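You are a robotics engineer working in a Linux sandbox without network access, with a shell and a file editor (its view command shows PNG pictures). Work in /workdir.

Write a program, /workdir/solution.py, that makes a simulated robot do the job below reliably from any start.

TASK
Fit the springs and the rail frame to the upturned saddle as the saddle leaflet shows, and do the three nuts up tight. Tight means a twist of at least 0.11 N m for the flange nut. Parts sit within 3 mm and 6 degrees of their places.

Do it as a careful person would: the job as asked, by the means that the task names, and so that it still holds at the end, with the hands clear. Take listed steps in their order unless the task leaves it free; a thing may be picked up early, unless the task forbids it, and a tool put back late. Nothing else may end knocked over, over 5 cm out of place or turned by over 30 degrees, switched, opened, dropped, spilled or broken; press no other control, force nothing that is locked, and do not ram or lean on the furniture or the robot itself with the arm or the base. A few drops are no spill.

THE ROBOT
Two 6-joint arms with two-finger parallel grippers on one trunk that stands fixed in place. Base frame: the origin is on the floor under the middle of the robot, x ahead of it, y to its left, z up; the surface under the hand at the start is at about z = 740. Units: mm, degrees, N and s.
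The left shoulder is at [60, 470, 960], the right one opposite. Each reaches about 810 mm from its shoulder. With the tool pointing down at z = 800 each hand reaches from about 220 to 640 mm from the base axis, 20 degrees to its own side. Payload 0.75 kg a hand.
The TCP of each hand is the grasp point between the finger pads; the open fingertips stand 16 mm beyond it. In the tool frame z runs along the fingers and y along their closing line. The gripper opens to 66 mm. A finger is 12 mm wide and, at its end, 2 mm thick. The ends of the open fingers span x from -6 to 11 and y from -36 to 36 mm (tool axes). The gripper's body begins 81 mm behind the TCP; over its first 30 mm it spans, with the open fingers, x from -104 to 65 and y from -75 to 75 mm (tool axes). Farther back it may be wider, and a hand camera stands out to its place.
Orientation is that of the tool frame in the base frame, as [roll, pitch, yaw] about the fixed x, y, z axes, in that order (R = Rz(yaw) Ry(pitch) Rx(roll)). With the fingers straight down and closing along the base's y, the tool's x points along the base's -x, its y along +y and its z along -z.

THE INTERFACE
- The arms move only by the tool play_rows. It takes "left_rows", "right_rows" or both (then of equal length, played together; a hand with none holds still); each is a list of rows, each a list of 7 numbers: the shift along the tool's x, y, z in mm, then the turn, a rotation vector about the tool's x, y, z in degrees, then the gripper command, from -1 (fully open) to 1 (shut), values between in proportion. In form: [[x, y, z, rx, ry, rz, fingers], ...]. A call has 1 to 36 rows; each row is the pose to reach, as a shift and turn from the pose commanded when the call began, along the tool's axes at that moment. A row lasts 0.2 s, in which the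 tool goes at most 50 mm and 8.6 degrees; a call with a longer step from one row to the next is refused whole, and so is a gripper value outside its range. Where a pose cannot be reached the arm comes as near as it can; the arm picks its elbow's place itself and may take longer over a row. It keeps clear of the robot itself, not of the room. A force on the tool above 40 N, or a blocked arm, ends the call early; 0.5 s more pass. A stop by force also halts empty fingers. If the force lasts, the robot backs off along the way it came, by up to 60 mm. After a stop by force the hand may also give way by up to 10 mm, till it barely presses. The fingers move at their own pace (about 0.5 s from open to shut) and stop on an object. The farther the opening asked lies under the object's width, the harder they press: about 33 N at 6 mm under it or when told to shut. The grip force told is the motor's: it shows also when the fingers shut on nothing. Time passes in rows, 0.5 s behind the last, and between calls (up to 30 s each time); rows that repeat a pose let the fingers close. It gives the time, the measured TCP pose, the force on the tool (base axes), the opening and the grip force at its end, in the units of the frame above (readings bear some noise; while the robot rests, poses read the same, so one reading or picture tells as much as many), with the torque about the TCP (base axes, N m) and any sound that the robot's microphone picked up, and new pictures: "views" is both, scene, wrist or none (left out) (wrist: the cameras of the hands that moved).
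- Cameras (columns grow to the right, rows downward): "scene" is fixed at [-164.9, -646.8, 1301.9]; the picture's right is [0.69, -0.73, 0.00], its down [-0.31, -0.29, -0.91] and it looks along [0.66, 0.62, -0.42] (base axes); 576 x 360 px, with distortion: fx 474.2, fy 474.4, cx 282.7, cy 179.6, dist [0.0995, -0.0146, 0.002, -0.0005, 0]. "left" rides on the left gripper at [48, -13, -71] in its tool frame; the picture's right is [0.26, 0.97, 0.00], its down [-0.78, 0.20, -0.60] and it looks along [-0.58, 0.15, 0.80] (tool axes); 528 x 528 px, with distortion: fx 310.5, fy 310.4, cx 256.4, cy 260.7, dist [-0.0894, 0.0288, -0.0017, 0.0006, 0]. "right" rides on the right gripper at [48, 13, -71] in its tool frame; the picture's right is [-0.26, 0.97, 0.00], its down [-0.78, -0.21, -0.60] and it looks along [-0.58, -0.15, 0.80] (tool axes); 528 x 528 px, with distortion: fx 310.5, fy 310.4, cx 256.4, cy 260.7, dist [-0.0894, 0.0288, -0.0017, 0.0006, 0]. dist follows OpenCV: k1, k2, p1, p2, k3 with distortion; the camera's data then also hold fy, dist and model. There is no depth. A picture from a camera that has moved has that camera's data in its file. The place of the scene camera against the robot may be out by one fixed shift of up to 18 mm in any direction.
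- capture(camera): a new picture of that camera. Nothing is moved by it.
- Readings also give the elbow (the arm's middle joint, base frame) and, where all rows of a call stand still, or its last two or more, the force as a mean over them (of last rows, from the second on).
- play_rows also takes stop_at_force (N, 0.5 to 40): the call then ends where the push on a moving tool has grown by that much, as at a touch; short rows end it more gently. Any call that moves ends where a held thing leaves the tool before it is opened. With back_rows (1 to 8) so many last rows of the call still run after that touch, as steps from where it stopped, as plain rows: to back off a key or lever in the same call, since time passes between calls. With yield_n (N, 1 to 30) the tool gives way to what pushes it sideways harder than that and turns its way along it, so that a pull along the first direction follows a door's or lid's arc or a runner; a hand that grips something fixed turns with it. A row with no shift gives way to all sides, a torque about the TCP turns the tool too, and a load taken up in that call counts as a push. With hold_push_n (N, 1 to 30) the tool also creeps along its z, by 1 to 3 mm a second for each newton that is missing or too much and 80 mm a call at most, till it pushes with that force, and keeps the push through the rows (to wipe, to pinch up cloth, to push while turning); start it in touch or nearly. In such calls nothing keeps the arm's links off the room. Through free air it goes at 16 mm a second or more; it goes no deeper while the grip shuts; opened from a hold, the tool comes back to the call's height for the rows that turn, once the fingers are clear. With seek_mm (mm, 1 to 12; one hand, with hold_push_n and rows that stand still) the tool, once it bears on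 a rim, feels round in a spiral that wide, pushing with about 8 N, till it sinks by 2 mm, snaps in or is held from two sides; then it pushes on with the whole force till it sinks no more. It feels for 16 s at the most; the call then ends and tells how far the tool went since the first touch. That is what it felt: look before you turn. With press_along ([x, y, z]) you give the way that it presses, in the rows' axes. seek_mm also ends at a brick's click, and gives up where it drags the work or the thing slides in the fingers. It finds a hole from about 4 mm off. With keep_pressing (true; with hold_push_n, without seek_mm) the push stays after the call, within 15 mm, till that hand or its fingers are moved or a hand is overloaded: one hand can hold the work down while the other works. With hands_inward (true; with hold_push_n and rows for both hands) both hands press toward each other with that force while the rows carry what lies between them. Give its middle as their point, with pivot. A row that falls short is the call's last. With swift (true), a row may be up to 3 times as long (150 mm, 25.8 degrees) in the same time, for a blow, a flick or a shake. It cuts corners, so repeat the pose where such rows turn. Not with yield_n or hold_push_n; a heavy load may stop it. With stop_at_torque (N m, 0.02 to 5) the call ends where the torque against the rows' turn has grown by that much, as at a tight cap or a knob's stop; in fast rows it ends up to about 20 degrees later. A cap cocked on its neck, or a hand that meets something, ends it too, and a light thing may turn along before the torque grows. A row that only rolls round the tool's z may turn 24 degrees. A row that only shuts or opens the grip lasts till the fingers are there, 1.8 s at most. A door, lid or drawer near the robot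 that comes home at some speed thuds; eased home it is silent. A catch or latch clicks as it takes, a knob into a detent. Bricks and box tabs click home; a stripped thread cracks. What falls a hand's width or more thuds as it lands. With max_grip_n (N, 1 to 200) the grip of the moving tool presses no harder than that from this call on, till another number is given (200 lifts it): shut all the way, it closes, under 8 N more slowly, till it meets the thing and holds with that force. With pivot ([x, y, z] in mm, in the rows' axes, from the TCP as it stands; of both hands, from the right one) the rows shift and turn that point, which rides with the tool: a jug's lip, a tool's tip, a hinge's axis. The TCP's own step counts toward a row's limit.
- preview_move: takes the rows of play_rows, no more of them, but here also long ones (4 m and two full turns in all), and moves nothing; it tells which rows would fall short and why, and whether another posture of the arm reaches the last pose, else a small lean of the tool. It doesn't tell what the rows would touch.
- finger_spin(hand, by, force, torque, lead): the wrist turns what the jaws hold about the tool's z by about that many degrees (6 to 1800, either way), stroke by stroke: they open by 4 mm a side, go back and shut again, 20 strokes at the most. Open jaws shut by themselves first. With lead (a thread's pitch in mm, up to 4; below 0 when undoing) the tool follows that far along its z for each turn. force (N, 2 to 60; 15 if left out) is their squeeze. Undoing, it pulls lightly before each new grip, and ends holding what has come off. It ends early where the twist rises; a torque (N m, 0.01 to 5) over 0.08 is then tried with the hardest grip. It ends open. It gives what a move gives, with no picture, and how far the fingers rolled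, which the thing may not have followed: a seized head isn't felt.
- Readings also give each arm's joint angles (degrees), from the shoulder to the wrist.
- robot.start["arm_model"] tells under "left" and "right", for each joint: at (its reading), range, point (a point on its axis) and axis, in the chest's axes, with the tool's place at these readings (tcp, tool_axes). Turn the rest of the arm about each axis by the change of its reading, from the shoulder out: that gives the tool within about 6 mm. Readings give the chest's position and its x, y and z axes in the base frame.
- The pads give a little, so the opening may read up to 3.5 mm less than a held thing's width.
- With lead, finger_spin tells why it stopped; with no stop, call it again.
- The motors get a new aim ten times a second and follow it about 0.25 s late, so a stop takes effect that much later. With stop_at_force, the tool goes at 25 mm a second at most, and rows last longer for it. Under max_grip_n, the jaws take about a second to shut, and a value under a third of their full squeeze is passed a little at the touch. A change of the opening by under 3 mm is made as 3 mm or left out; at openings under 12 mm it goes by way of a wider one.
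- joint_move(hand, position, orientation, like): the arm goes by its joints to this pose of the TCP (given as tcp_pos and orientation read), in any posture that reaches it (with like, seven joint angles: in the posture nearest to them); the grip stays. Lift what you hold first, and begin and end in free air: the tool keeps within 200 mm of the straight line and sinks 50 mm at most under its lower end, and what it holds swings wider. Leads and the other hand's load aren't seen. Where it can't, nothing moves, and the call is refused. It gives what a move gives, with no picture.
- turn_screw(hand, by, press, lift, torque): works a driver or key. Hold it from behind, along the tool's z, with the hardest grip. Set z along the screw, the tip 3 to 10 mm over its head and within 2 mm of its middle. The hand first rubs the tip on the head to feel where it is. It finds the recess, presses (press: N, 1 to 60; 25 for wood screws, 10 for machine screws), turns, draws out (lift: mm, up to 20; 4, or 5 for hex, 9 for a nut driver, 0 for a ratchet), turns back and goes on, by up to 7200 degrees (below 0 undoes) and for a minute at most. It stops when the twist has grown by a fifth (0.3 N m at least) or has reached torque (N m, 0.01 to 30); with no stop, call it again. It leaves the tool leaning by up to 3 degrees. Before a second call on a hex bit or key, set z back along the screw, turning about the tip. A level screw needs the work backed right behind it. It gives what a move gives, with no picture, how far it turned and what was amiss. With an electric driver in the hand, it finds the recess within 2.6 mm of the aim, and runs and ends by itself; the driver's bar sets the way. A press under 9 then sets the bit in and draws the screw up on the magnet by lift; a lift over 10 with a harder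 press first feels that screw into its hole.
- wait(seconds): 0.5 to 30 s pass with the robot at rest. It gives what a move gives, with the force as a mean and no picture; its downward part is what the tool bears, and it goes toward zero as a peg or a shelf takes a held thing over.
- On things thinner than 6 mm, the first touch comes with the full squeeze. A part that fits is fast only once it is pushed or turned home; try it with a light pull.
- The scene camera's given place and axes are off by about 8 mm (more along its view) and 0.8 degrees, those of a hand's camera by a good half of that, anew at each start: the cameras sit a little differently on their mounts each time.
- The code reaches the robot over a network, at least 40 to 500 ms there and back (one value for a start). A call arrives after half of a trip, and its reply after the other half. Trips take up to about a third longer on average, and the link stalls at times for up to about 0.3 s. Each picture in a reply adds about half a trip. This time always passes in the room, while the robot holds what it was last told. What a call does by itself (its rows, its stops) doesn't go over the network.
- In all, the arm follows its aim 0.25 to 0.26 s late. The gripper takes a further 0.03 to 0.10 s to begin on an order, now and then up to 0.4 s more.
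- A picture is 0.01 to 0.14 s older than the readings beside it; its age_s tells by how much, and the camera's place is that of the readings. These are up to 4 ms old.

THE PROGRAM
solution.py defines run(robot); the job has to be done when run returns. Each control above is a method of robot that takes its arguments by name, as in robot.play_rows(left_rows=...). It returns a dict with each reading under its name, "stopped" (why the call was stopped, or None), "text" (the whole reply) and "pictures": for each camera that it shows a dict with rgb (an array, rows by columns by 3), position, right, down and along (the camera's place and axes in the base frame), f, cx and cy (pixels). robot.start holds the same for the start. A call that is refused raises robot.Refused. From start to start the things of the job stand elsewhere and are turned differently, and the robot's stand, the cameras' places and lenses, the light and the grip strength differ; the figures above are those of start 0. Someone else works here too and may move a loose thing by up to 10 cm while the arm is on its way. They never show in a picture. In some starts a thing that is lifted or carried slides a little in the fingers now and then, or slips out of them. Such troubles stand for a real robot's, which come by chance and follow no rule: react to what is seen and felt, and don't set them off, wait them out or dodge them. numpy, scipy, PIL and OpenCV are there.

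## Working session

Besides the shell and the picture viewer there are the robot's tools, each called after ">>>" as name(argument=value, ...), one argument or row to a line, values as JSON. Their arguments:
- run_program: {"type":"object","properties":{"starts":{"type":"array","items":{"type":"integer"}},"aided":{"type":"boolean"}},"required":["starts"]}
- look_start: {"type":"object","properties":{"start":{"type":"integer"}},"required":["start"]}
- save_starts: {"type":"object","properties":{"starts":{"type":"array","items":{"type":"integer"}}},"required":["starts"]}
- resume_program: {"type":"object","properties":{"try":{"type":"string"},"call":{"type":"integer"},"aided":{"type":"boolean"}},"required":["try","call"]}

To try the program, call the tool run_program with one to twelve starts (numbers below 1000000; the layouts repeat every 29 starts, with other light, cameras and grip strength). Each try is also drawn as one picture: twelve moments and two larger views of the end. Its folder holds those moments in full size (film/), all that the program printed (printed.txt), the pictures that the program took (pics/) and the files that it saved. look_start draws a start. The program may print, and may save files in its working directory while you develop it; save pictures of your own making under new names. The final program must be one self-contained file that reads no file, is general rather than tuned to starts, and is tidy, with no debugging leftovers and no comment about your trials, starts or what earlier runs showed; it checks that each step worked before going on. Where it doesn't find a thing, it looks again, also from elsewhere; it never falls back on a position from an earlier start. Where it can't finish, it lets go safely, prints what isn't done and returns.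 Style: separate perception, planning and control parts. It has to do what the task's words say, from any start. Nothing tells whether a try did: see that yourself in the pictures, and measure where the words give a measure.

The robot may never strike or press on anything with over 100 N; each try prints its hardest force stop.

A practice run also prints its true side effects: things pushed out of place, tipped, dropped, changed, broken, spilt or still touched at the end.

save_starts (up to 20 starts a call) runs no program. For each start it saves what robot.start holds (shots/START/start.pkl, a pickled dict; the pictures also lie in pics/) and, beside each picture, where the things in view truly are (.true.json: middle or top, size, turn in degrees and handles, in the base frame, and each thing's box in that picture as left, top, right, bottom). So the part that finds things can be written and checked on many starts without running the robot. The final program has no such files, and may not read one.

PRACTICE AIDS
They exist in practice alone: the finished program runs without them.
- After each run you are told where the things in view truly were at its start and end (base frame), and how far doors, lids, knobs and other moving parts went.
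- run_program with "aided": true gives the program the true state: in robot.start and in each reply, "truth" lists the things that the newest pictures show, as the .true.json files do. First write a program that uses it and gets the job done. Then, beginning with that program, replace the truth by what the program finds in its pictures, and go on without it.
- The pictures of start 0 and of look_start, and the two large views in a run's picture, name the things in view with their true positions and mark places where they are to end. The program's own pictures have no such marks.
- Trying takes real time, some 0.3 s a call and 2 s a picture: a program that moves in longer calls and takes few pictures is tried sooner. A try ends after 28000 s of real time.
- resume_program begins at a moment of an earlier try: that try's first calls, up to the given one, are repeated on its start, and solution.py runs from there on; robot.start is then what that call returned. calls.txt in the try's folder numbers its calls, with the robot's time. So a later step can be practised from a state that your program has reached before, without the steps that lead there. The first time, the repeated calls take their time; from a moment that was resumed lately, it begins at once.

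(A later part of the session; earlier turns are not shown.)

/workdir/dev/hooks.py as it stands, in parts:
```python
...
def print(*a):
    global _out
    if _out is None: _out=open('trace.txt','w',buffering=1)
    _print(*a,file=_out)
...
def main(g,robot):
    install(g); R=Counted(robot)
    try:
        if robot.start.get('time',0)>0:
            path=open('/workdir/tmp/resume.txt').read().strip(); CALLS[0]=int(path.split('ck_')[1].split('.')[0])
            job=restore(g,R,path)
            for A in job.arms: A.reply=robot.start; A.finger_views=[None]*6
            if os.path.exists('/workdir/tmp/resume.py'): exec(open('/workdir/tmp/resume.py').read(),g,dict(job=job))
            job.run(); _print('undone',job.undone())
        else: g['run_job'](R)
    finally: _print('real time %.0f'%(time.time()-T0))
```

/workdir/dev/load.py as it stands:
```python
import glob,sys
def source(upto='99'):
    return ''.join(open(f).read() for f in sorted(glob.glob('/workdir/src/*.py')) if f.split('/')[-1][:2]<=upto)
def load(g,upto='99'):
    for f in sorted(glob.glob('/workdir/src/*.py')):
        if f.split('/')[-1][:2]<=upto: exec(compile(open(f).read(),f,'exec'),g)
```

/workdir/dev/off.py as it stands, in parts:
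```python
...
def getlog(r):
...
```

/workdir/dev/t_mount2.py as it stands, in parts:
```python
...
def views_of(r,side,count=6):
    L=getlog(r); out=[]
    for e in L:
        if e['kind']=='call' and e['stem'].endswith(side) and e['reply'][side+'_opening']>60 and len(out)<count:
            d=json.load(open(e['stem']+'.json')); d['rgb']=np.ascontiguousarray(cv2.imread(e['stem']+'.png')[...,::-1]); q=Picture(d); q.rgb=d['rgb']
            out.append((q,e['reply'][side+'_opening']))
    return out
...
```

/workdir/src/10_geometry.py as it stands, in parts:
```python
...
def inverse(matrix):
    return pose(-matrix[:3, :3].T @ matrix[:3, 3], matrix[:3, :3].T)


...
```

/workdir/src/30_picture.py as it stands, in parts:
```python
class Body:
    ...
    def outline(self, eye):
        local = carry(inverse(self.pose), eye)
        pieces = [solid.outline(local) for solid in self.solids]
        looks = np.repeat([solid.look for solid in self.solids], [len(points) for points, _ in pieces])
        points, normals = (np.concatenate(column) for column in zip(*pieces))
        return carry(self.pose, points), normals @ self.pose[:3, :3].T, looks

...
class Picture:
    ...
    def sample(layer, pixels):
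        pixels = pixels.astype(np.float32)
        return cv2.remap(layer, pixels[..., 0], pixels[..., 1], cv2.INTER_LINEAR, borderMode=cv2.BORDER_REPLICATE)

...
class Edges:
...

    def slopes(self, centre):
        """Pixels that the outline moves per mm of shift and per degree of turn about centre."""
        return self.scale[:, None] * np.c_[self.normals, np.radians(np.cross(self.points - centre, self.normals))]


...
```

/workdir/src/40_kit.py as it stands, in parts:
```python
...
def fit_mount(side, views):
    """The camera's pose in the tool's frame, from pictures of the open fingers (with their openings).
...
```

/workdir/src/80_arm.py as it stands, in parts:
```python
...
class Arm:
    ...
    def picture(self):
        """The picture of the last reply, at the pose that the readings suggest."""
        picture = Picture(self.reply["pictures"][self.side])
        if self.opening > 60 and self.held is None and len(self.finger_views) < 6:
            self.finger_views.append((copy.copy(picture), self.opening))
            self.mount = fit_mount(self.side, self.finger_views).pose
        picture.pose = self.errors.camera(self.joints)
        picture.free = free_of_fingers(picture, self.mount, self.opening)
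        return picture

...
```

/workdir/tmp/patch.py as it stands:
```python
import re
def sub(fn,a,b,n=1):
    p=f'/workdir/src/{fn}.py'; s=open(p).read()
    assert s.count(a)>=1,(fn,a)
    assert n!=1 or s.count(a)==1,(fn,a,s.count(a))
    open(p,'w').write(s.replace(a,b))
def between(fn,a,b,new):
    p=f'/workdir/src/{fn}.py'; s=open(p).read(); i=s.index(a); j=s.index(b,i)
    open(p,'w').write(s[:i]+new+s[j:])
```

```bash
cd /workdir; cat > tmp/p1.py <<'EOF'
import sys; sys.path.insert(0,'/workdir/tmp')
from patch import *
sub('30_picture','    def slopes(self, centre):','''    def brightness(self, offset):
        """The mean brightness that many pixels outside the outline."""
        return self.picture.sample(self.picture.bright, (self.pixels + offset * self.across)[None]).mean()

    def slopes(self, centre):''')
sub('80_arm','fit_mount(self.side, self.finger_views).pose','fit_mount(self.side, self.finger_views)')
EOF
python3 tmp/p1.py; cd dev; cat off.py; cat hooks.py; cat dev_solution.py; cat t_mount4.py; cat build.sh; cat t.sh; cat zv.py
```

```text
import sys,time,pickle,json,glob; sys.path.insert(0,'/workdir/dev')
import load; load.load(globals(),'99')
from draw import overlay
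from sheet import sheet
from hooks import f
np.set_printoptions(precision=2,suppress=True,linewidth=200)
KINDS={k.name:k for k in (LOWER_CUP,UPPER_CUP,LARGE_SPRING,NOSE_SPRING,FRAME,BRACE,NUT)}
def rundir(r): return sorted(glob.glob(f'/workdir/runs/{r}*'))[-1] if '_' not in r else '/workdir/runs/%s_start%s'%tuple(r.split('_'))
def getlog(r):
    d=rundir(r); fh=open(d+'/log.pkl','rb'); out=[]
    while True:
        try: out.append(pickle.load(fh))
        except Exception: break
    calls=[e['call'] for e in out if e['kind']=='call' and e['args'].get('views')]
    files=sorted(glob.glob(d+'/pics/*t.png'),key=lambda p:int(p.split('/')[-1].split('_')[0]))[-len(calls):]
    M=dict(zip(calls,files))
    for e in out: e['stem']=M.get(e['call'],'')[:-4]
    return out
def mkpic(e):
    stem=e['stem']
    d=json.load(open(stem+'.json')); d['rgb']=np.ascontiguousarray(cv2.imread(stem+'.png')[...,::-1]); q=Picture(d); q.rgb=d['rgb']; q.pose=e['pose']; q.wood=e['wood']; q.n=e['call']; q.side=e['side']
    q.free=free_of_fingers(q,e['mount'],e['opening']); q.e=e; return q
def mkscene(e):
    S=Scene(); S.saddle.pose=e['saddle']
    for n,P,fitted in e['parts']:
        p=Part(KINDS[n],P); (S.fitted if fitted else S.loose).append(p)
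        if fitted: p.place=inverse(S.saddle.pose)@P
    return S
def heldof(e): return [Part(KINDS[e['held']],e['pose']@inverse(e['mount'])@e['hold'])] if e['held'] else []
def pics(r,ns=None): return [mkpic(e) for e in getlog(r) if e['kind']=='see' and (ns is None or e['call'] in ns)]
def truth(k):
    T={}
    for fn in glob.glob(f'/workdir/shots/{k%29}/pics/*.true.json'):
        for t in json.load(open(fn))['things']: T[(t['name'],tuple(t['centre']))]=t
    B=[np.array(c) for n,c in T if n=='saddle board'][0]; B[2]=749
    return [(n,np.array(c)-B,t.get('yaw'),t.get('tilt')) for (n,c),t in T.items()]
def zoom(q,bodies,others,c,r,size=300,text=''):
    d=length(q.eye-c); u=q.project(np.array(c,float)); s=size/(2*310*r/d)
    M=np.array([[s,0,size/2-s*u[0]],[0,s,size/2-s*u[1]]]); im=cv2.warpAffine(q.rgb,M,(size,size),flags=cv2.INTER_CUBIC)
    if bodies:
        E=clear_edges(q,bodies,others); off,tr=E.search(4)
        for k in range(len(off)):
            w=tr[k]/(1+(off[k]/1.5)**2)**2; p=M@np.r_[E.pixels[k],1]
            cv2.circle(im,tuple(np.rint(p*8).astype(int)),10,(0,255,0) if w.max()>.25 else (255,0,255),-1,cv2.LINE_AA,3)
            if tr[k,0]>0.3: cv2.line(im,tuple(np.rint(p*8).astype(int)),tuple(np.rint(M@np.r_[E.pixels[k]+off[k,0]*E.across[k],1]*8).astype(int)),(255,0,0),1,cv2.LINE_AA,3)
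    cv2.putText(im,f'{q.n} d{d:.0f} {text}',(3,14),0,.45,(255,255,0),1,cv2.LINE_AA); return im
def tile(ims,cols,path='/workdir/tmp/a.png'):
    ims=list(ims); ims+=[np.zeros_like(ims[0])]*(-len(ims)%cols)
    cv2.imwrite(path,np.vstack([np.hstack(ims[k:k+cols]) for k in range(0,len(ims),cols)])[...,::-1])
# dev-only logging
import pickle, os, time, sys, cv2, numpy as np
np.set_printoptions(precision=2,suppress=True,linewidth=220)
T0=time.time(); _out=None; _log=None; CALLS=[0]; LAST={}
_print=print
def print(*a):
    global _out
    if _out is None: _out=open('trace.txt','w',buffering=1)
    _print(*a,file=_out)
def log(**e):
    global _log
    if _log is None: _log=open('log.pkl','wb')
    pickle.dump(dict(e,call=CALLS[0]),_log); _log.flush()
def f(v,n=1): return '['+' '.join(f'{x:.{n}f}' for x in np.ravel(v))+']'
def _names(g):
    N={id(v):k for k,v in g.items() if isinstance(v,type) or type(v).__name__ in ('Kind','Hand')}
    for k,v in g.items():
        if type(v).__name__=='Kind': N[id(v.solids)]='solids:'+k
    for k,v in g['HANDS'].items(): N[id(v)]='hand:'+k
    return N
def checkpoint(g,robot,job):
    N=_names(g); N[id(robot)]='robot'
    class P(pickle.Pickler):
        def persistent_id(s,o):
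            if type(o).__name__ in ('Picture','Handling') or (isinstance(o,dict) and 'pictures' in o): return 'none'
            return N.get(id(o)) if not (isinstance(o,type) and o.__module__ in ('builtins','numpy')) else None
    P(open(f'ck_{CALLS[0]}.pkl','wb')).dump(job)
def restore(g,robot,path):
    class U(pickle.Unpickler):
        def persistent_load(s,k): return robot if k=='robot' else None if k=='none' else g[k[7:]].solids if k.startswith('solids:') else g['HANDS'][k[5:]] if k.startswith('hand:') else g[k]
    return U(open(path,'rb')).load()
class Counted:
    def __init__(s,r): s.r=r; s.start=r.start; s.Refused=r.Refused
    def __getattr__(s,k):
        fn=getattr(s.r,k)
        def call(**a):
            CALLS[0]+=1; r=fn(**a); LAST['t']=r.get('time',0)
            if r.get('truth'): LAST['truth']=r['truth']
            head=r['text'].split('time:')[0].strip().replace('\n',' ')
            extra=[l for l in r['text'].split('\n') if 'sound' in l.lower() or 'heard' in l.lower()]
            if r['stopped'] or extra or 'hold_push_n' in a or 'reach' in head: print(f'   c{CALLS[0]} TEXT',{k:v for k,v in a.items() if 'rows' not in k},r['stopped'],'|',head[:400],extra)
            log(kind='call',control=k,args=a,reply={k:v for k,v in r.items() if k!='pictures'})
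            return r
        return call
def wrap(cls,name,before=None,after=None):
    fn=getattr(cls,name)
    def w(s,*a,**k):
        if before: before(s,*a,**k)
        r=fn(s,*a,**k)
        if after: after(s,r,*a,**k)
        return r
    setattr(cls,name,w)
def install(g):
    Arm,Job,H,T=g['Arm'],g['Job'],g['Handling'],g['Tightening']; st={}; tb,inv=g['twist_between'],g['inverse']
    def head(): return f"c{CALLS[0]} t{LAST.get('t',0):.0f} rt{time.time()-T0:.0f}"
    def followed(s,ok,path,**o):
        r=s.reply; k=s.side; e=tb(s.tool_for(path[-1]),s.tool)
        print(f"  {k[0]} {head()} tip {f(s.tip)} err {f(e)} q {f(s.joints,0)} F {f(r[k+'_force'],0)} tw {s.twist:.2f} op {s.opening}"+('' if ok else ' STOPPED'))
    wrap(Arm,'follow',after=followed)
    wrap(Arm,'turn_on',after=lambda s,r,c: print(f"  turn_on {head()} tw {s.twist:.2f} op {s.opening} yaw {g['bearing'](-s.tool[:3,0]):.1f} F {f(s.reply[s.side+'_force'],0)}"))
    wrap(Arm,'set_opening',after=lambda s,r,o: print(f"  set_opening {o} {head()} -> {s.opening} gf {s.reply[s.side+'_grasp_force']}"))
    wrap(Arm,'jump',after=lambda s,r,o: print(f"  jump {s.side[0]} {head()} tip {f(s.tip)} err {f(tb(o,s.tool))}"))
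    wrap(g['Scene'],'locate_camera',after=lambda s,r,*a,**k: st.update(fit=r))
    def seen(s,q):
        ft=st['fit']; q.n=CALLS[0]; d=tb(ft.starts[0]@inv(s.mount),ft.pose@inv(s.mount))
        print(f"  see#{q.n} {s.side} share {ft.share:.2f} n {ft.count} d {f(d)} |u| {np.linalg.norm(ft.steps):.1f} sd {f(np.sqrt(np.diag(ft.covariance))[:3],2)} saddle {f(tb(g['SADDLE_ON_BOARD'],s.scene.saddle.pose)[[0,1,5]])}")
        log(kind='see',side=s.side,pose=q.pose,start=ft.starts[0],spread=ft.spread,share=ft.share,mount=s.mount,opening=s.opening,joints=s.joints,wood=q.wood,
            hold=s.hold,held=s.held.kind.name if s.held else None,saddle=s.scene.saddle.pose,parts=[(p.kind.name,p.pose,p in s.scene.fitted) for p in s.scene.loose+s.scene.fitted])
    wrap(Arm,'see',after=seen)
    fb=g['fit_body']
    def fit_body(body,pictures,others,spread):
        ft=fb(body,pictures,others,spread); chain=[sys._getframe(k).f_code.co_name for k in (1,2,3,4)]
        if 'discover' not in chain:
            name=[v.name for k,v in g.items() if type(v).__name__=='Kind' and v.solids is body.solids]
            print(f"    fit({chain[1]}) #{getattr(pictures[0],'n','?')} share {ft.share:.2f} n {ft.count} d {f(tb(body.pose,ft.pose))} at {f(ft.pose[:3,3])} tilt {f(ft.pose[:2,2]*57.3)}")
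            log(kind='fit',n=getattr(pictures[0],'n',None),pose=ft.pose,start=body.pose,name=name,share=ft.share,by=chain[1])
        return ft
    g['fit_body']=fit_body
    wrap(g['Scene'],'find_on_saddle',after=lambda s,r,p,q: print('  ON SADDLE',p.kind.name,None if r is None else f(tb(p.pose,r))))
    def found(s,r,*a,**k):
        for p in r: print('  FOUND',p.kind.name,f(p.pose[:3,3]),f(g['rotvec_of'](p.pose),0))
    wrap(g['Scene'],'discover',after=found)
    def step(name):
        def before(s,*a):
            print(f'STEP {name}',s.steps[0].name if s.steps else len(s.slack_nuts),head()); checkpoint(g,s.arms[0].robot,s)
        return before
    wrap(Job,'fit_next',before=step('fit')); wrap(Job,'tighten_next',before=step('tighten'))
    for n in ('survey','inspect','recover','stand_clear'): wrap(Job,n,before=lambda s,*a,n=n: print('JOB',n,head()))
    def planned(s,r,m):
        w=m.source.arms.index(m.arm); A,B=m.source.where@m.grip,m.goal@m.grip; ab=g['angle_between']; Z=g['Z_AXIS']
        print(f"PLAN {s.kind.name} {m.arm.side} cost {m.source.taking[w,m.family]:.1f}+{m.target.leaving[w,m.family]:.1f} pitch {ab(A[:3,2],-Z):.0f}->{ab(B[:3,2],-Z):.0f} yaw {g['bearing'](-A[:3,0]):.0f}->{g['bearing'](-B[:3,0]):.0f} from {f(m.source.where[:3,3])} to {f(m.goal[:3,3])}")
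    wrap(H,'__init__',after=planned)
    def held(s,r,*a):
        if s.place is not None: print(f"    IN HAND {r} hold {f(tb(inv(s.move.grip),s.arm.hold))} miss {f(tb(s.arm.tool@s.arm.hold,s._goal(0)))}")
        else: print(f"    IN HAND hold {f(tb(inv(s.move.grip),s.arm.hold))}")
    wrap(H,'_find_in_hand',after=held)
    for n in ("_align","_thread","_dip","_lower","_let_go"): wrap(H,n,before=lambda s,*a,n=n: print(" ",n,[round(float(x),1) for x in a[:2]]))
    wrap(T,'__init__',after=lambda s,r,k,n: print(f'STROKES {k.arm.side} pitch {k.pitch} {k.first:.0f}..{k.last:.0f} cost {k.cost:.1f} nut {f(n.place[:3,3])}'))
    wrap(T,'_stroke',after=lambda s,r,*a: print(f'  STROKE whole {r} yaw {s.yaw:.0f} height {s._height:.2f} aside {f(s.aside[:2])}'))
    wrap(T,'_tighten',before=lambda s: print('  TIGHTEN'),after=lambda s,r: print('  TIGHT',r))
    def say(*a): print('SAY',head(),*a); _print(f'c{CALLS[0]}',*a)
    g['print']=say
def main(g,robot):
    install(g); R=Counted(robot)
    try:
        if robot.start.get('time',0)>0:
            path=open('/workdir/tmp/resume.txt').read().strip(); CALLS[0]=int(path.split('ck_')[1].split('.')[0])
            job=restore(g,R,path)
            for A in job.arms: A.reply=robot.start; A.finger_views=[None]*6
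            if os.path.exists('/workdir/tmp/resume.py'): exec(open('/workdir/tmp/resume.py').read(),g,dict(job=job))
            job.run(); _print('undone',job.undone())
        else: g['run_job'](R)
    finally: _print('real time %.0f'%(time.time()-T0))
import sys; sys.path.insert(0,'/workdir/dev')
import load, hooks; load.load(globals())
open('source.py','w').write(load.source())
run_job=run
def run(robot): hooks.main(globals(),robot)
from t_mount2 import *
rows=[]
for d in sorted(glob.glob('/workdir/runs/02[2357]_start*')):
    r=d.split('/')[-1].replace('start','')
    for side in ('left','right'):
        V=views_of(r,side); M=MOUNTS[side]; t=time.time(); ms=[fit_mount(side,V[:k]) for k in (1,3,6)]; t=time.time()-t
        old=[e for e in getlog(r) if e['kind']=='see' and e['side']==side][-1]['mount']
        ds=[length((m-ms[-1])[:3,3]) for m in ms[:2]+[old]]; rows.append(ds)
        if max(ds)>0.8: print(r,side,f(ds),f((inverse(M)@ms[-1])[:3,3]))
print(np.mean(rows,0),t)
#!/bin/bash
cd /workdir && python3 -c "
import sys; sys.path.insert(0,'dev'); import load
open('solution.py','w').write(load.source())"
python3 -m pyflakes solution.py 2>/dev/null; wc -l solution.py
t () 
{ 
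    awk -v a="$2" -v b="$3" '{ if (match($0,/ c[0-9]+ /)) c=substr($0,RSTART+2,RLENGTH-3)+0; if (c>=a && c<=b) print }' runs/$1/trace.txt | cut -c1-${4:-175}
}
# zv.py RUN:call,call ... [r=60] : zoom on the held part (or fingertips)
from off import *
ims=[]; r=55; cols=4; raw=False
for a in sorted(sys.argv[1:],key=lambda a: ":" in a):
    if a.startswith('r='): r=float(a[2:])
    elif a.startswith('c='): cols=int(a[2:])
    elif a=='raw': raw=True
    else:
        run,ns=a.split(':'); L=getlog(run)
        for e in [e for e in L if e['kind']=='see' and e['call'] in map(int,ns.split(','))]:
            q=mkpic(e); S=mkscene(e); fits=[x for x in L if x['kind']=='fit' and x['call']==e['call'] and x['name']]
            nxt=[x for x in L if x['kind']=='see' and x['call']>e['call'] and x['side']==e['side']]
            H=heldof(e)
            if H and nxt and nxt[0]['held']: H=[Part(H[0].kind,e['pose']@inverse(e['mount'])@nxt[0]['hold'])]
            elif fits: H=[Part(KINDS[fits[-1]['name'][0]],fits[-1]['pose'])]
            c=carry(H[0].pose,(0,0,H[0].kind.height/3)) if H else carry(e['pose']@inverse(e['mount']),FINGERTIP)
            ims.append(zoom(q,[] if raw else H,S.bodies() if e['held'] else [],c,r,1200//cols,run))
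tile(ims,cols)
```

```bash
cd /workdir/dev; time python3 t_mount4.py; cat t_slide3.py; cat t_slide.py | head -60
```

```text
025_127 right [0.3 0.1 7.8] [4.6 -3.5 -7.4]
027_156 left [0.1 0.1 8.3] [-1.2 -3.4 15.8]
[0.2  0.09 0.22] 1.0557982921600342
from t_slide import *
C=pickle.load(open('/workdir/tmp/nutcases.pkl','rb')); logs={}
base=[Disc(0, 0, 9, 0, 2, BRASS, bore=4, step=1.0),Prism(hexagon(NUT_FLATS), 2, 11, BRASS, rounding=0.3, step=1.0)]
V={'base':base,
 'round':[Disc(0, 0, 9, 0, 2, BRASS, bore=4, step=1.0,rounding=0.9),base[1]],
 'hole':base+[Ring(0,0,4.3,0,11,CREASE,step=1.0)],
 'roundhole':[Disc(0, 0, 9, 0, 2, BRASS, bore=4, step=1.0,rounding=0.9),base[1],Ring(0,0,4.3,0,11,CREASE,step=1.0)],
 'rh2':[Disc(0, 0, 8.8, 0, 2, BRASS, bore=4, step=1.6,rounding=0.9),base[1],Ring(0,0,4.3,0,11,CREASE,step=1.0)]}
res={k:[] for k in V}; meta=[]
for r,c in C:
    if r not in logs: logs={r:{e['call']:e['reply'] for e in getlog(r) if e['kind']=='call'}}
    R=logs[r]; B=board_centre(r); h0=c[0]['hold']
    for e in c[::2]:
        tool=e['pose']@inverse(e['mount']); P=tool@h0; mid=carry(P,(0,0,5.5))
        T=[t for t in R[e['call']].get('truth') or [] if t['name']=='flange nut']
        if not T: continue
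        t=min(T,key=lambda t:length(np.array(t['centre'])-B-mid)); d=np.array(t['centre'])-B-mid
        if length(d)>8: continue
        q=mkpic(e); S=mkscene(e); meta.append((r,e['call'],d[2]))
        for k,sol in V.items():
            row=[]
            for sink in (0.5,3.0):
                spread=np.kron(np.eye(2),tool[:3,:3])*(0.6,0.4,0.3,1,1,1)
                ft=fit_body(Body(sol,P),[q],S.bodies(),np.c_[spread,sink*np.eye(6)[2]]); dd=carry(ft.pose,(0,0,5.5))-mid
                row+=[ft.share,dd[2],dd@unit(tool[:3,0]*(1,1,0)),dd@tool[:3,1]]
            res[k].append(row)
dz=np.array([m[2] for m in meta])-0.3
print(len(dz),'null',np.std(dz).round(2))
for k,v in res.items():
    v=np.array(v); e=v[:,5]-dz; slid=np.abs(dz)>1.6
    print(k,'share',v[:,0].mean().round(2),v[:,4].mean().round(2),'wide dz err mean/sd/max',e.mean().round(2),e.std().round(2),np.abs(e).max().round(1),'near err',(v[:,1]-dz).std().round(2),'x',v[:,6].mean().round(2),v[:,6].std().round(2),'y',v[:,7].std().round(2),'slid err',e[slid].std().round(2),'corr',np.corrcoef(v[:,5],dz)[0,1].round(2))
pickle.dump((meta,res),open('/workdir/tmp/ns3.pkl','wb'))
from off import *
NAMES={'lower spring cup':'spring cup','upper spring cup':'spring cup','large spring':'large coil spring','nose spring':'small nose spring'}
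def board_centre(r): 
    k=int(r.split('_')[1]); 
    for fn in glob.glob(f'/workdir/shots/{k%29}/pics/*.true.json'):
        for t in json.load(open(fn))['things']:
            if t['name']=='saddle board': return np.r_[t['centre'][:2],749]
if __name__=='__main__':
  L=getlog('027_154'); print([e['reply']['truth'][0] for e in L if e['kind']=='call' and e['call']==176])
  for d in sorted(glob.glob('/workdir/runs/02[237]_start*')):
    r=d.split('/')[-1].replace('start',''); L=getlog(r); B=board_centre(r)
    R={e['call']:e['reply'] for e in L if e['kind']=='call'}; first=None; prev=None
    for e in L:
        if e['kind']!='see': continue
        if not e['held']:
            if first is None or prev is None or prev['side']==e['side']: first=None
            continue
        if e['held'] in('large spring','nose spring'): continue
        K=KINDS[e['held']]; tool=e['pose']@inverse(e['mount']); P=tool@e['hold']; mid=carry(P,(0,0,K.height/2 if K is not FRAME else 0))
        T=[t for t in R[e['call']].get('truth') or [] if t['name']==NAMES.get(e['held'],e['held'])]
        if not T: continue
        t=min(T,key=lambda t:length(np.array(t['centre'])-B-mid)); c=np.array(t['centre'])-B
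        if length(c-mid)>25: continue
        loc=carry(inverse(tool),c)
        if first is None: first=(carry(e['hold'],(0,0,K.height/2 if K is not FRAME else 0)),loc); last=loc; 
        if K is not FRAME and length(loc-last)>2.2 or (K is not FRAME and prev is not None and length(loc-first[0])>3.3 and first[1] is loc):
            print(r,e['call'],e['held'],'moved',f(loc-last),'from grip',f(loc-first[0]),'gravity',f(-tool[2,:3]),'tilt',t.get('tilt'),'believed tilt %.0f'%angle_between(P[:3,2],Z_AXIS))
        last=loc; prev=e
real	1m13.990s
user	2m1.189s
sys	0m0.913s
```

```bash
cd /workdir/dev; cat t_mount2.py | head -20; python3 - <<'EOF'
from t_mount2 import *
r='027_170'
for side in ('left','right'):
    V=views_of(r,side); M=MOUNTS[side]
    old=[e for e in getlog(r) if e['kind']=='see' and e['side']==side][-1]['mount']
    print(side,len(V),[f((inverse(M)@fit_mount(side,V[:k]))[:3,3]) for k in (1,3,6)],f((inverse(M)@old)[:3,3]))
EOF
```

```text
from off import *
def views_of(r,side,count=6):
    L=getlog(r); out=[]
    for e in L:
        if e['kind']=='call' and e['stem'].endswith(side) and e['reply'][side+'_opening']>60 and len(out)<count:
            d=json.load(open(e['stem']+'.json')); d['rgb']=np.ascontiguousarray(cv2.imread(e['stem']+'.png')[...,::-1]); q=Picture(d); q.rgb=d['rgb']
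            out.append((q,e['reply'][side+'_opening']))
    return out
def fit_from(side,views,start,spread):
    def sight(mount):
        pairs = []
        for picture, opening in views:
            picture = copy.copy(picture)
            picture.pose, outlines = mount, []
            for mirror, shift in finger_frames(opening):
                ridges = (FINGER_RIDGES + shift) * mirror
                for a, b in ridges:
                    line = along(a, b, 1.2)
                    outlines.append(grazing(line, unit(b - a), line - ridges.mean((0, 1)), picture.eye, 0))
            points, normals = (np.concatenate(column) for column in zip(*outlines))
left 6 ['[2.0 -1.9 -12.1]', '[2.2 -1.7 -12.2]', '[2.2 -1.7 -12.3]'] [2.2 -1.7 -12.2]
right 6 ['[1.2 0.7 3.0]', '[1.2 0.6 3.1]', '[1.2 0.5 3.2]'] [1.3 0.5 3.2]
```

```bash
cd /workdir; cat dev/droptest.py; cat runs/025_start116/drops.txt | cut -c1-150; ls runs/025_start116 | head -20; ls runs
```

```text
# practice only: lets parts go in mid-carry to learn how they land
import sys; sys.path.insert(0,'/workdir/dev')
import load, hooks; load.load(globals())
def run(robot):
    g=globals(); hooks.install(g); R=hooks.Counted(robot); out=open('drops.txt','w',buffering=1)
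    rng=np.random.default_rng(int(abs(robot.start['left_tcp_pos'][0]*1000+robot.start['right_force'][0]*1e5)))
    job=Job(R); job.survey(0)
    steps=list(job.steps); rng.shuffle(steps)
    for step in steps:
        try:
            parts=[p for p in job.scene.loose if p.kind is step.kind]
            if not parts: continue
            plan=plan_move(job.scene,job.arms,parts,raised(job.scene.saddle.pose@step.place,step.drop),step.gates[0]+12)
            if plan is None: continue
            move,_=plan; job.make_room(move.arm); H=job.handling=Handling(move); H.take(); arm=move.arm
            H.anchor,H.place=job.scene.saddle,inverse(job.scene.saddle.pose)@move.goal
            path=way_over(arm,H._tool_for((step.gates[0]-step.drop+18)*Z_AXIS),job.scene.obstacles(),12)
            rows=paced(arm.linkage,path,30,6.2); k=int(rng.uniform(0.15,0.9)*len(rows))
            aims=[j+arm.lag.sag(j) for j in rows[:k+3]]
            if len(aims)>36: arm._play(aims[:-30]); aims=aims[-30:]; 
            origin=inverse(arm.linkage.tool(arm.aim)); st=[origin@arm.linkage.tool(a) for a in aims]
            rws=[[*map(float,s[:3,3]),*map(float,rotvec_of(s)),1.0 if i<len(st)-3 else grip_for(H.width+6)] for i,s in enumerate(st)]
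            arm._call('play_rows',**{arm.side+'_rows':rws}); arm.aim=aims[-1]; arm.grip=grip_for(H.width+6)
            at=(arm.tool@arm.hold)[:3,3]; arm.held=None
            R.wait(seconds=2.0); arm.grip=-1.0
            arm.rise(15)
        except Setback as s:
            out.write(f'{step.kind.name} setback {s}\n')
            try: job.recover()
            except Setback: break

    job.scene.loose=[]; T={}; out.write(f'SURVEY c{hooks.CALLS[0]}\n')
    def note():
        for t in hooks.LAST['truth']: T[t['name'],tuple(np.round(np.array(t['centre'])/6))]=t
    for arm in job.arms:
        job.make_room(arm)
        for x,y in job.SIGHTS[arm.side]: job.view(arm,[(x,y,10)],300); note()
    B=[np.array(t['centre']) for t in T.values() if t['name']=='saddle board'][0]; B[2]=749
    todo=[t for t in T.values() if any(k in t['name'] for k in ('spring','flange nut','brace','frame')) and t['centre'][2]>700]
    for t in sorted(todo,key=lambda t:t['centre'][1]):
        p=np.array(t['centre'])-B; c=hooks.CALLS[0]
        try: job.close_views(p)
        except Setback as s: out.write(f'setback {s}\n')
        out.write(f"PART {t['name']}|{c}|{hooks.CALLS[0]}|{p.tolist()}|{t.get('tilt')}|{t['yaw']}\n")
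lower spring cup setback the lower spring cup is not where it was
SURVEY c111
PART flange nut|119|122|[46.0, -208.0, 5.0]|180|176.0
PART flange nut|122|125|[55.0, -163.0, 5.0]|0|-87.0
PART small nose spring|125|128|[51.0, -68.0, 11.0]|90|83.0
PART flange nut|128|131|[-29.0, -58.0, 25.0]|0|-36.0
PART rail frame|131|134|[-64.0, -55.0, 30.0]|5|-139.0
PART large coil spring|134|138|[117.0, 130.0, 19.0]|90|-61.0
PART cross brace|138|141|[7.0, 157.0, 7.0]|31|-11.0
PART spring cup|141|144|[-94.0, 161.0, 15.0]|33|-91.0
PART spring cup|144|147|[37.0, 170.0, 4.0]|0|94.0
PART spring cup|147|150|[-20.0, 190.0, 15.0]|12|-89.0
PART spring cup|150|153|[-69.0, 202.0, 5.0]|176|-138.0
calls.txt
drops.txt
film
film.png
log.pkl
pics
printed.txt
solution.py
trace.txt
003_start9
004_start0
005_start0
006_start11
007_start0
007_start16
007_start3
007_start7
008_start0
009_start0
010_start0
011_start0
011_start9
012_start0
012_start9
013_start0
013_start9
014_start9
015_start9
016_start9
017_start5
018_start0
019_start0
020_start0
020_start1
020_start14
020_start21
020_start3
020_start7
021_start3
022_start1
022_start3
022_start39
022_start45
022_start51
022_start54
022_start60
022_start63
023_start62
023_start64
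023_start65
023_start70
023_start75
023_start76
023_start79
023_start81
023_start82
023_start83
023_start85
023_start86
024_start100
024_start102
024_start106
024_start87
024_start88
024_start89
024_start91
024_start93
024_start95
024_start96
024_start98
024_start99
025_start116
025_start117
025_start118
025_start120
025_start122
025_start124
025_start126
025_start127
025_start128
025_start130
025_start131
025_start135
026_start145
026_start153
027_start148
027_start153
027_start154
027_start156
027_start158
027_start159
027_start160
027_start164
027_start165
027_start166
027_start170
027_start171
```

```bash
cd /workdir/dev; python3 - <<'EOF'
import pickle,numpy as np
np.set_printoptions(precision=2,suppress=True,linewidth=200)
meta,res=pickle.load(open('/workdir/tmp/ns3.pkl','rb'))
dz=np.array([m[2] for m in meta])-0.3
v=np.array(res['rh2']); print(len(dz),'null sd',dz.std(),'max',np.abs(dz).max())
print('share near pct',np.percentile(v[:,0],[1,5,25,50,75]),'wide',np.percentile(v[:,4],[1,5,25,50,75]))
for th in (-1,0.0,0.02,0.04,0.06,0.08,0.12):
    use=v[:,4]>v[:,0]+th; est=np.where(use,v[:,5],v[:,1]); e=est-dz
    print(th,use.mean().round(2),'err sd',e.std().round(2),'mean',e.mean().round(2),'max',np.abs(e).max().round(1),'>2',np.mean(np.abs(e)>2).round(3))
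for k in np.argsort(-np.abs(dz))[:25]: print(meta[k][:2],dz[k].round(1),v[k,[0,1,4,5]])
EOF
```

```text
285 null sd 0.9737707239705511 max 3.1721734041000387
share near pct [0.45 0.5  0.59 0.63 0.68] wide [0.46 0.53 0.6  0.65 0.69]
-1 1.0 err sd 0.91 mean -0.19 max 2.5 >2 0.021
0.0 0.69 err sd 0.9 mean -0.15 max 2.2 >2 0.018
0.02 0.25 err sd 0.9 mean -0.15 max 2.4 >2 0.025
0.04 0.1 err sd 0.88 mean -0.14 max 2.4 >2 0.028
0.06 0.04 err sd 0.86 mean -0.14 max 2.4 >2 0.028
0.08 0.03 err sd 0.85 mean -0.15 max 2.4 >2 0.028
0.12 0.01 err sd 0.85 mean -0.15 max 2.4 >2 0.028
('023_76', 168) -3.2 [ 0.63 -1.06  0.67 -2.04]
('022_45', 270) -2.8 [ 0.29 -0.44  0.46 -4.44]
('023_85', 259) 2.7 [0.69 0.3  0.7  0.64]
('023_85', 221) -2.5 [ 0.66 -0.29  0.67 -0.75]
('023_85', 218) -2.5 [ 0.67 -0.31  0.68 -0.86]
('023_85', 261) 2.4 [0.77 0.28 0.8  0.85]
('023_76', 166) -2.3 [ 0.58 -0.93  0.66 -2.08]
('023_85', 223) -2.3 [ 0.69 -0.3   0.7  -0.71]
('027_164', 228) -2.2 [ 0.71 -0.72  0.67 -1.47]
('027_164', 209) -2.2 [ 0.61 -0.94  0.58 -1.33]
('027_165', 212) 2.2 [0.54 0.2  0.56 0.62]
('027_165', 210) 2.1 [0.5  0.21 0.51 0.59]
('022_1', 201) 2.1 [ 0.71 -0.17  0.7  -0.45]
('023_85', 215) -2.0 [ 0.67 -0.3   0.69 -0.85]
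('022_1', 189) 2.0 [ 0.59 -0.14  0.58 -0.33]
('023_85', 225) -2.0 [ 0.72 -0.27  0.72 -0.75]
('023_86', 226) 2.0 [0.64 0.07 0.64 0.22]
('027_164', 205) -1.9 [ 0.5  -0.8   0.51 -1.45]
('023_75', 165) 1.9 [0.61 0.57 0.64 1.33]
('027_164', 230) -1.9 [ 0.68 -0.74  0.66 -1.48]
('027_165', 214) 1.9 [0.54 0.24 0.52 0.69]
('022_1', 194) 1.9 [ 0.66 -0.19  0.64 -0.52]
('027_164', 203) -1.8 [ 0.58 -1.11  0.55 -1.6 ]
('023_86', 221) 1.8 [0.62 0.08 0.62 0.21]
('023_85', 227) -1.8 [ 0.6  -0.21  0.63 -0.9 ]
```

```bash
cd /workdir; source dev/t.sh; grep -n "STEP\|SAY\|PLAN" runs/027_start170/trace.txt | head -30 | cut -c1-170; t 027_start170 56 75 165 | grep -v "see#" 
```

```text
1:STEP fit lower spring cup on the far stud c0 t0 rt1
57:PLAN lower spring cup right cost 0.2+1.1 pitch 15->15 yaw 60->30 from [-95.0 189.6 8.0] to [34.9 80.3 28.0]
105:STEP fit lower spring cup on the near stud c32 t125 rt269
107:PLAN lower spring cup left cost 0.3+2.7 pitch 20->20 yaw -45->-30 from [-20.0 189.8 8.0] to [-85.3 80.3 28.0]
171:STEP fit large spring on the far stud c49 t169 rt372
172:PLAN large spring left cost 1.8+1.8 pitch 40->40 yaw -60->-60 from [135.2 335.5 0.0] to [33.4 79.7 26.3]
245:STEP fit large spring on the near stud c68 t216 rt483
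246:PLAN large spring left cost 3.6+2.3 pitch 55->55 yaw -60->-105 from [132.3 131.4 0.0] to [-85.8 80.8 26.3]
305:STEP fit upper spring cup on the far stud c84 t257 rt610
306:PLAN upper spring cup left cost 2.4+1.5 pitch 40->40 yaw -90->-45 from [-19.8 329.7 4.0] to [34.1 80.7 80.2]
366:STEP fit upper spring cup on the near stud c100 t296 rt719
367:PLAN upper spring cup left cost 1.0+0.4 pitch 20->20 yaw -90->-60 from [-95.0 329.9 4.0] to [-86.2 81.4 80.2]
415:SAY c113 t328 rt820 Setback: the upper spring cup on the near stud is not seen in its place.
418:STEP fit upper spring cup on the near stud c114 t330 rt822
480:PLAN upper spring cup right cost 0.0+0.0 pitch 0->0 yaw 45->45 from [-86.2 81.2 88.7] to [-86.2 80.5 80.2]
526:SAY c149 t458 rt1087 Setback: the upper spring cup on the near stud is not seen in its place.
529:STEP fit upper spring cup on the near stud c150 t460 rt1090
590:PLAN upper spring cup right cost 0.0+0.0 pitch 1->0 yaw 75->76 from [-87.0 81.8 88.9] to [-87.0 80.1 80.2]
656:SAY c188 t593 rt1412 Setback: the upper spring cup on the near stud is not seen in its place.
659:STEP fit upper spring cup on the near stud c189 t595 rt1415
720:PLAN upper spring cup right cost 0.1+0.1 pitch 3->0 yaw 16->15 from [-86.9 82.9 88.1] to [-87.4 81.2 80.2]
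771:SAY c224 t723 rt1736 Setback: the upper spring cup on the near stud is not seen in its place.
774:STEP fit upper spring cup on the near stud c225 t725 rt1738
835:PLAN upper spring cup right cost 0.2+0.2 pitch 5->0 yaw 105->105 from [-86.2 80.4 90.4] to [-87.4 81.2 80.2]
887:SAY c261 t856 rt2015 Setback: the upper spring cup on the near stud is not seen in its place.
890:STEP fit upper spring cup on the near stud c262 t858 rt2018
951:PLAN upper spring cup right cost 0.4+0.4 pitch 3->0 yaw -15->-15 from [-87.1 82.9 88.2] to [-87.2 81.2 80.2]
1007:SAY c298 t987 rt2292 Setback: the upper spring cup on the near stud is not seen in its place.
1010:STEP fit upper spring cup on the near stud c299 t989 rt2294
1071:PLAN upper spring cup right cost 0.4+0.4 pitch 20->20 yaw 61->60 from [-85.5 80.3 87.9] to [-87.5 81.1 80.2]
  l c56 t187 rt399 tip [135.2 332.7 56.8] err [-2.1 -0.3 -6.5 0.3 0.3 -0.4] q [-18 -32 62 -46 40 69] F [13 -4 -4] tw -0.03 op 39.1
    fit(<genexpr>) #56 share 0.49 n 134 d [-0.1 -0.1 -0.1 -0.1 0.2 -0.1] at [134.5 334.7 23.5] tilt [0.5 -0.3]
    fit(<genexpr>) #56 share 0.48 n 136 d [-0.1 -0.2 -0.9 -0.2 0.3 -0.2] at [134.4 334.6 22.7] tilt [0.6 -0.2]
    IN HAND hold [-1.5 -0.1 -0.9 0.1 -0.0 0.0]
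  l c57 t191 rt406 tip [29.4 78.2 163.0] err [-3.5 0.5 -0.2 0.3 0.3 -0.4] q [-46 -29 33 -13 49 14] F [-12 11 -4] tw 0.01 op 39.1
  _thread [85.9]
  _align [90.4, 1.2]
  l c58 t193 rt410 tip [35.3 79.5 142.8] err [0.7 1.5 -7.2 0.7 0.4 0.2] q [-46 -27 33 -13 47 14] F [-6 6 -4] tw -0.02 op 39.1
    fit(<genexpr>) #58 share 0.41 n 134 d [-0.1 -0.1 0.1 -0.0 0.1 -0.0] at [33.5 80.3 109.8] tilt [0.3 -0.7]
    fit(<genexpr>) #58 share 0.43 n 135 d [0.0 -0.0 -4.6 -0.0 -0.1 0.0] at [33.7 80.3 105.2] tilt [0.2 -0.7]
    IN HAND True hold [-1.6 -0.2 -1.0 0.0 -0.0 0.0] miss [0.2 -0.4 -83.5 -0.7 -0.3 -0.3]
  l c59 t195 rt414 tip [33.9 76.9 145.5] err [-1.2 -1.2 -4.5 0.2 0.4 -0.1] q [-46 -27 33 -14 47 15] F [1 -2 -4] tw -0.06 op 39.1
    fit(<genexpr>) #59 share 0.42 n 134 d [-0.1 -0.1 0.1 0.0 -0.0 0.0] at [32.9 78.2 112.6] tilt [0.2 -0.2]
    fit(<genexpr>) #59 share 0.41 n 135 d [0.1 -0.0 -4.6 -0.0 -0.1 0.0] at [33.1 78.2 107.9] tilt [0.1 -0.2]
    IN HAND True hold [-1.6 -0.2 -1.0 -0.1 -0.1 0.0] miss [0.9 1.7 -86.3 -0.2 -0.2 -0.0]
  l c60 t197 rt418 tip [34.9 77.8 144.9] err [-0.4 -0.4 -5.0 0.2 0.0 -0.0] q [-46 -27 34 -14 47 16] F [13 -13 -2] tw -0.08 op 39.1
    fit(<genexpr>) #60 share 0.41 n 134 d [-0.1 -0.1 0.0 0.0 -0.1 0.0] at [33.9 79.3 111.6] tilt [-0.0 -0.3]
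    fit(<genexpr>) #60 share 0.41 n 134 d [0.1 -0.0 -4.6 0.0 -0.1 0.1] at [34.1 79.4 107.0] tilt [-0.1 -0.2]
    IN HAND True hold [-1.6 -0.2 -1.0 -0.2 -0.1 0.0] miss [-0.1 0.6 -85.3 -0.3 0.0 -0.1]
  l c61 t200 rt425 tip [35.3 77.6 148.8] err [-0.2 -0.5 -1.2 -0.0 -0.1 -0.1] q [-46 -27 33 -14 47 16] F [4 -4 -1] tw -0.02 op 39.1
    fit(<genexpr>) #61 share 0.40 n 134 d [-0.1 -0.1 -0.0 0.0 -0.0 0.0] at [34.8 79.1 115.5] tilt [-0.2 -0.0]
    fit(<genexpr>) #61 share 0.41 n 134 d [0.1 0.0 -4.6 0.0 -0.1 0.1] at [34.9 79.2 110.9] tilt [-0.3 -0.0]
    IN HAND True hold [-1.6 -0.2 -1.0 -0.2 -0.1 0.0] miss [-0.9 0.8 -89.2 -0.0 0.2 -0.0]
  _dip [12.3]
  l c62 t202 rt431 tip [34.7 79.1 137.5] err [-0.1 0.4 1.1 -0.2 -0.1 0.1] q [-46 -26 34 -14 46 16] F [4 -4 -0] tw 0.02 op 39.1
    fit(<genexpr>) #62 share 0.44 n 134 d [-0.0 -0.1 0.1 0.0 -0.0 0.0] at [32.9 80.3 104.6] tilt [0.4 -0.6]
    fit(<genexpr>) #62 share 0.41 n 134 d [0.1 -0.0 -4.6 0.0 -0.1 0.0] at [33.0 80.4 100.0] tilt [0.4 -0.5]
    IN HAND True hold [-1.6 -0.2 -1.0 -0.3 -0.1 0.0] miss [0.9 -0.4 -78.3 -0.6 -0.4 -0.1]
  _thread [6.0]
  _align [10.5, 1.2]
  l c63 t206 rt440 tip [36.5 79.0 72.0] err [0.6 1.1 2.2 0.1 -0.2 -0.1] q [-46 -22 39 -18 37 20] F [1 0 -3] tw 0.06 op 39.1
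    fit(<genexpr>) #63 share 0.45 n 124 d [0.0 -0.1 0.2 0.0 -0.1 0.0] at [36.0 80.2 39.0] tilt [-0.1 0.0]
    fit(<genexpr>) #63 share 0.45 n 124 d [-0.1 -0.1 0.6 -0.0 -0.0 0.0] at [35.9 80.2 39.4] tilt [-0.1 0.0]
    IN HAND True hold [-1.8 -0.1 -1.1 -0.3 -0.1 0.1] miss [-2.3 -0.4 -12.7 0.0 0.1 0.1]
  l c64 t208 rt446 tip [35.0 77.7 70.1] err [-1.0 0.2 -2.7 -0.2 0.1 -0.1] q [-46 -22 39 -19 36 21] F [13 -13 -2] tw -0.06 op 39.1
    fit(<genexpr>) #64 share 0.44 n 124 d [-0.0 -0.1 0.1 0.0 -0.1 0.1] at [33.9 78.3 36.9] tilt [0.1 0.7]
    fit(<genexpr>) #64 share 0.44 n 123 d [-0.1 -0.0 0.4 -0.0 -0.1 0.0] at [33.8 78.3 37.2] tilt [0.2 0.8]
    IN HAND True hold [-1.7 -0.1 -1.1 -0.4 -0.1 0.1] miss [-0.2 1.5 -10.6 0.7 -0.1 0.1]
  _dip [13.6]
  l c65 t211 rt461 tip [34.3 79.3 60.4] err [1.2 -0.3 4.0 -0.4 -0.3 0.1] q [-46 -21 40 -19 36 21] F [-7 6 0] tw 0.02 op 39.1
    fit(<genexpr>) #65 share 0.51 n 124 d [-0.1 -0.1 0.1 0.0 -0.1 0.1] at [32.9 80.2 26.9] tilt [0.6 0.4]
    fit(<genexpr>) #65 share 0.51 n 124 d [-0.1 -0.1 0.1 0.0 -0.1 0.1] at [32.8 80.2 27.0] tilt [0.6 0.4]
    IN HAND True hold [-1.7 -0.2 -1.1 -0.4 -0.1 0.1] miss [0.7 -0.4 -0.6 0.4 -0.6 0.1]
  _lower [4.0]
  _let_go []
  l c66 t213 rt474 tip [34.6 79.5 60.8] err [0.3 0.2 0.8 0.2 -0.1 -0.1] q [-46 -21 39 -19 36 21] F [-3 2 -1] tw 0.06 op 39.1
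  set_opening 51.0 c67 t214 rt478 -> 51.3 gf 0.0
  l c68 t216 rt483 tip [37.4 78.9 94.4] err [1.8 0.1 -2.2 0.1 0.0 0.3] q [-46 -24 38 -17 40 19] F [4 -4 -2] tw 0.04 op 51.3
    fit(find_on_saddle) #68 share 0.65 n 152 d [-0.1 -0.1 -0.9 1.2 0.1 -0.0] at [34.0 79.9 25.4] tilt [0.7 -0.9]
  ON SADDLE large spring [-0.1 -0.1 -0.9 1.2 0.1 -0.0]
STEP fit large spring on the near stud c68 t216 rt483
PLAN large spring left cost 3.6+2.3 pitch 55->55 yaw -60->-105 from [132.3 131.4 0.0] to [-85.8 80.8 26.3]
  l c69 t222 rt493 tip [135.3 130.5 91.9] err [1.3 1.7 1.0 0.0 0.1 0.4] q [-34 -19 37 -48 30 54] F [-11 7 0] tw 0.06 op 66.1
    fit(pin_down) #69 share 0.67 n 125 d [-1.1 -1.0 0.5 -0.7 1.2 0.0] at [131.2 130.4 0.5] tilt [1.2 0.7]
    fit(_resight) #69 share 0.69 n 126 d [-0.2 -0.0 0.0 0.0 0.0 0.0] at [133.0 130.2 0.0] tilt [-0.0 0.0]
  l c70 t224 rt497 tip [135.3 129.1 54.1] err [0.7 1.9 0.0 0.0 -0.0 0.3] q [-34 -15 36 -54 28 60] F [-5 4 2] tw -0.11 op 50.9
    fit(pin_down) #70 share 0.62 n 161 d [-0.3 -0.8 0.5 0.0 0.7 0.0] at [132.7 129.4 0.5] tilt [0.7 -0.0]
    fit(_resight) #70 share 0.56 n 161 d [-0.1 -3.1 0.0 0.0 0.0 0.0] at [139.0 118.6 0.0] tilt [-0.0 0.0]
    fit(_resight) #70 share 0.21 n 161 d [3.9 -0.1 0.0 0.0 0.0 0.0] at [242.2 -12.3 -9.0] tilt [-0.0 0.0]
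  l c71 t227 rt501 tip [142.1 115.9 38.9] err [1.5 0.1 2.9 -0.1 -0.2 -0.0] q [-35 -9 26 -49 29 54] F [-10 5 3] tw -0.06 op 50.9
  l c72 t229 rt503 tip [141.6 115.6 38.5] err [0.9 -0.1 2.4 -0.1 -0.2 -0.1] q [-35 -9 26 -49 29 55] F [4 -2 -1] tw -0.07 op 50.9
  l c73 t231 rt505 tip [142.1 114.1 39.5] err [1.4 -1.6 3.3 -0.3 -0.2 0.3] q [-35 -8 26 -48 29 53] F [-13 8 5] tw 0.02 op 50.9
  set_opening 0 c74 t232 rt511 -> 35.7 gf 33.4
  l c75 t235 rt516 tip [141.4 114.4 60.9] err [-1.2 1.0 -10.4 0.6 0.6 -0.1] q [-35 -11 26 -44 31 49] F [-4 5 -4] tw 0.07 op 35.7
    fit(<genexpr>) #75 share 0.26 n 98 d [-0.1 -0.1 -0.1 -0.1 0.0 -0.1] at [138.6 120.6 20.4] tilt [0.4 -0.4]
    fit(<genexpr>) #75 share 0.43 n 95 d [-0.2 -0.0 -4.8 -0.0 -0.0 0.1] at [138.5 120.6 15.7] tilt [0.3 -0.5]
    IN HAND hold [10.2 -0.2 3.0 0.1 0.3 -0.2]
```

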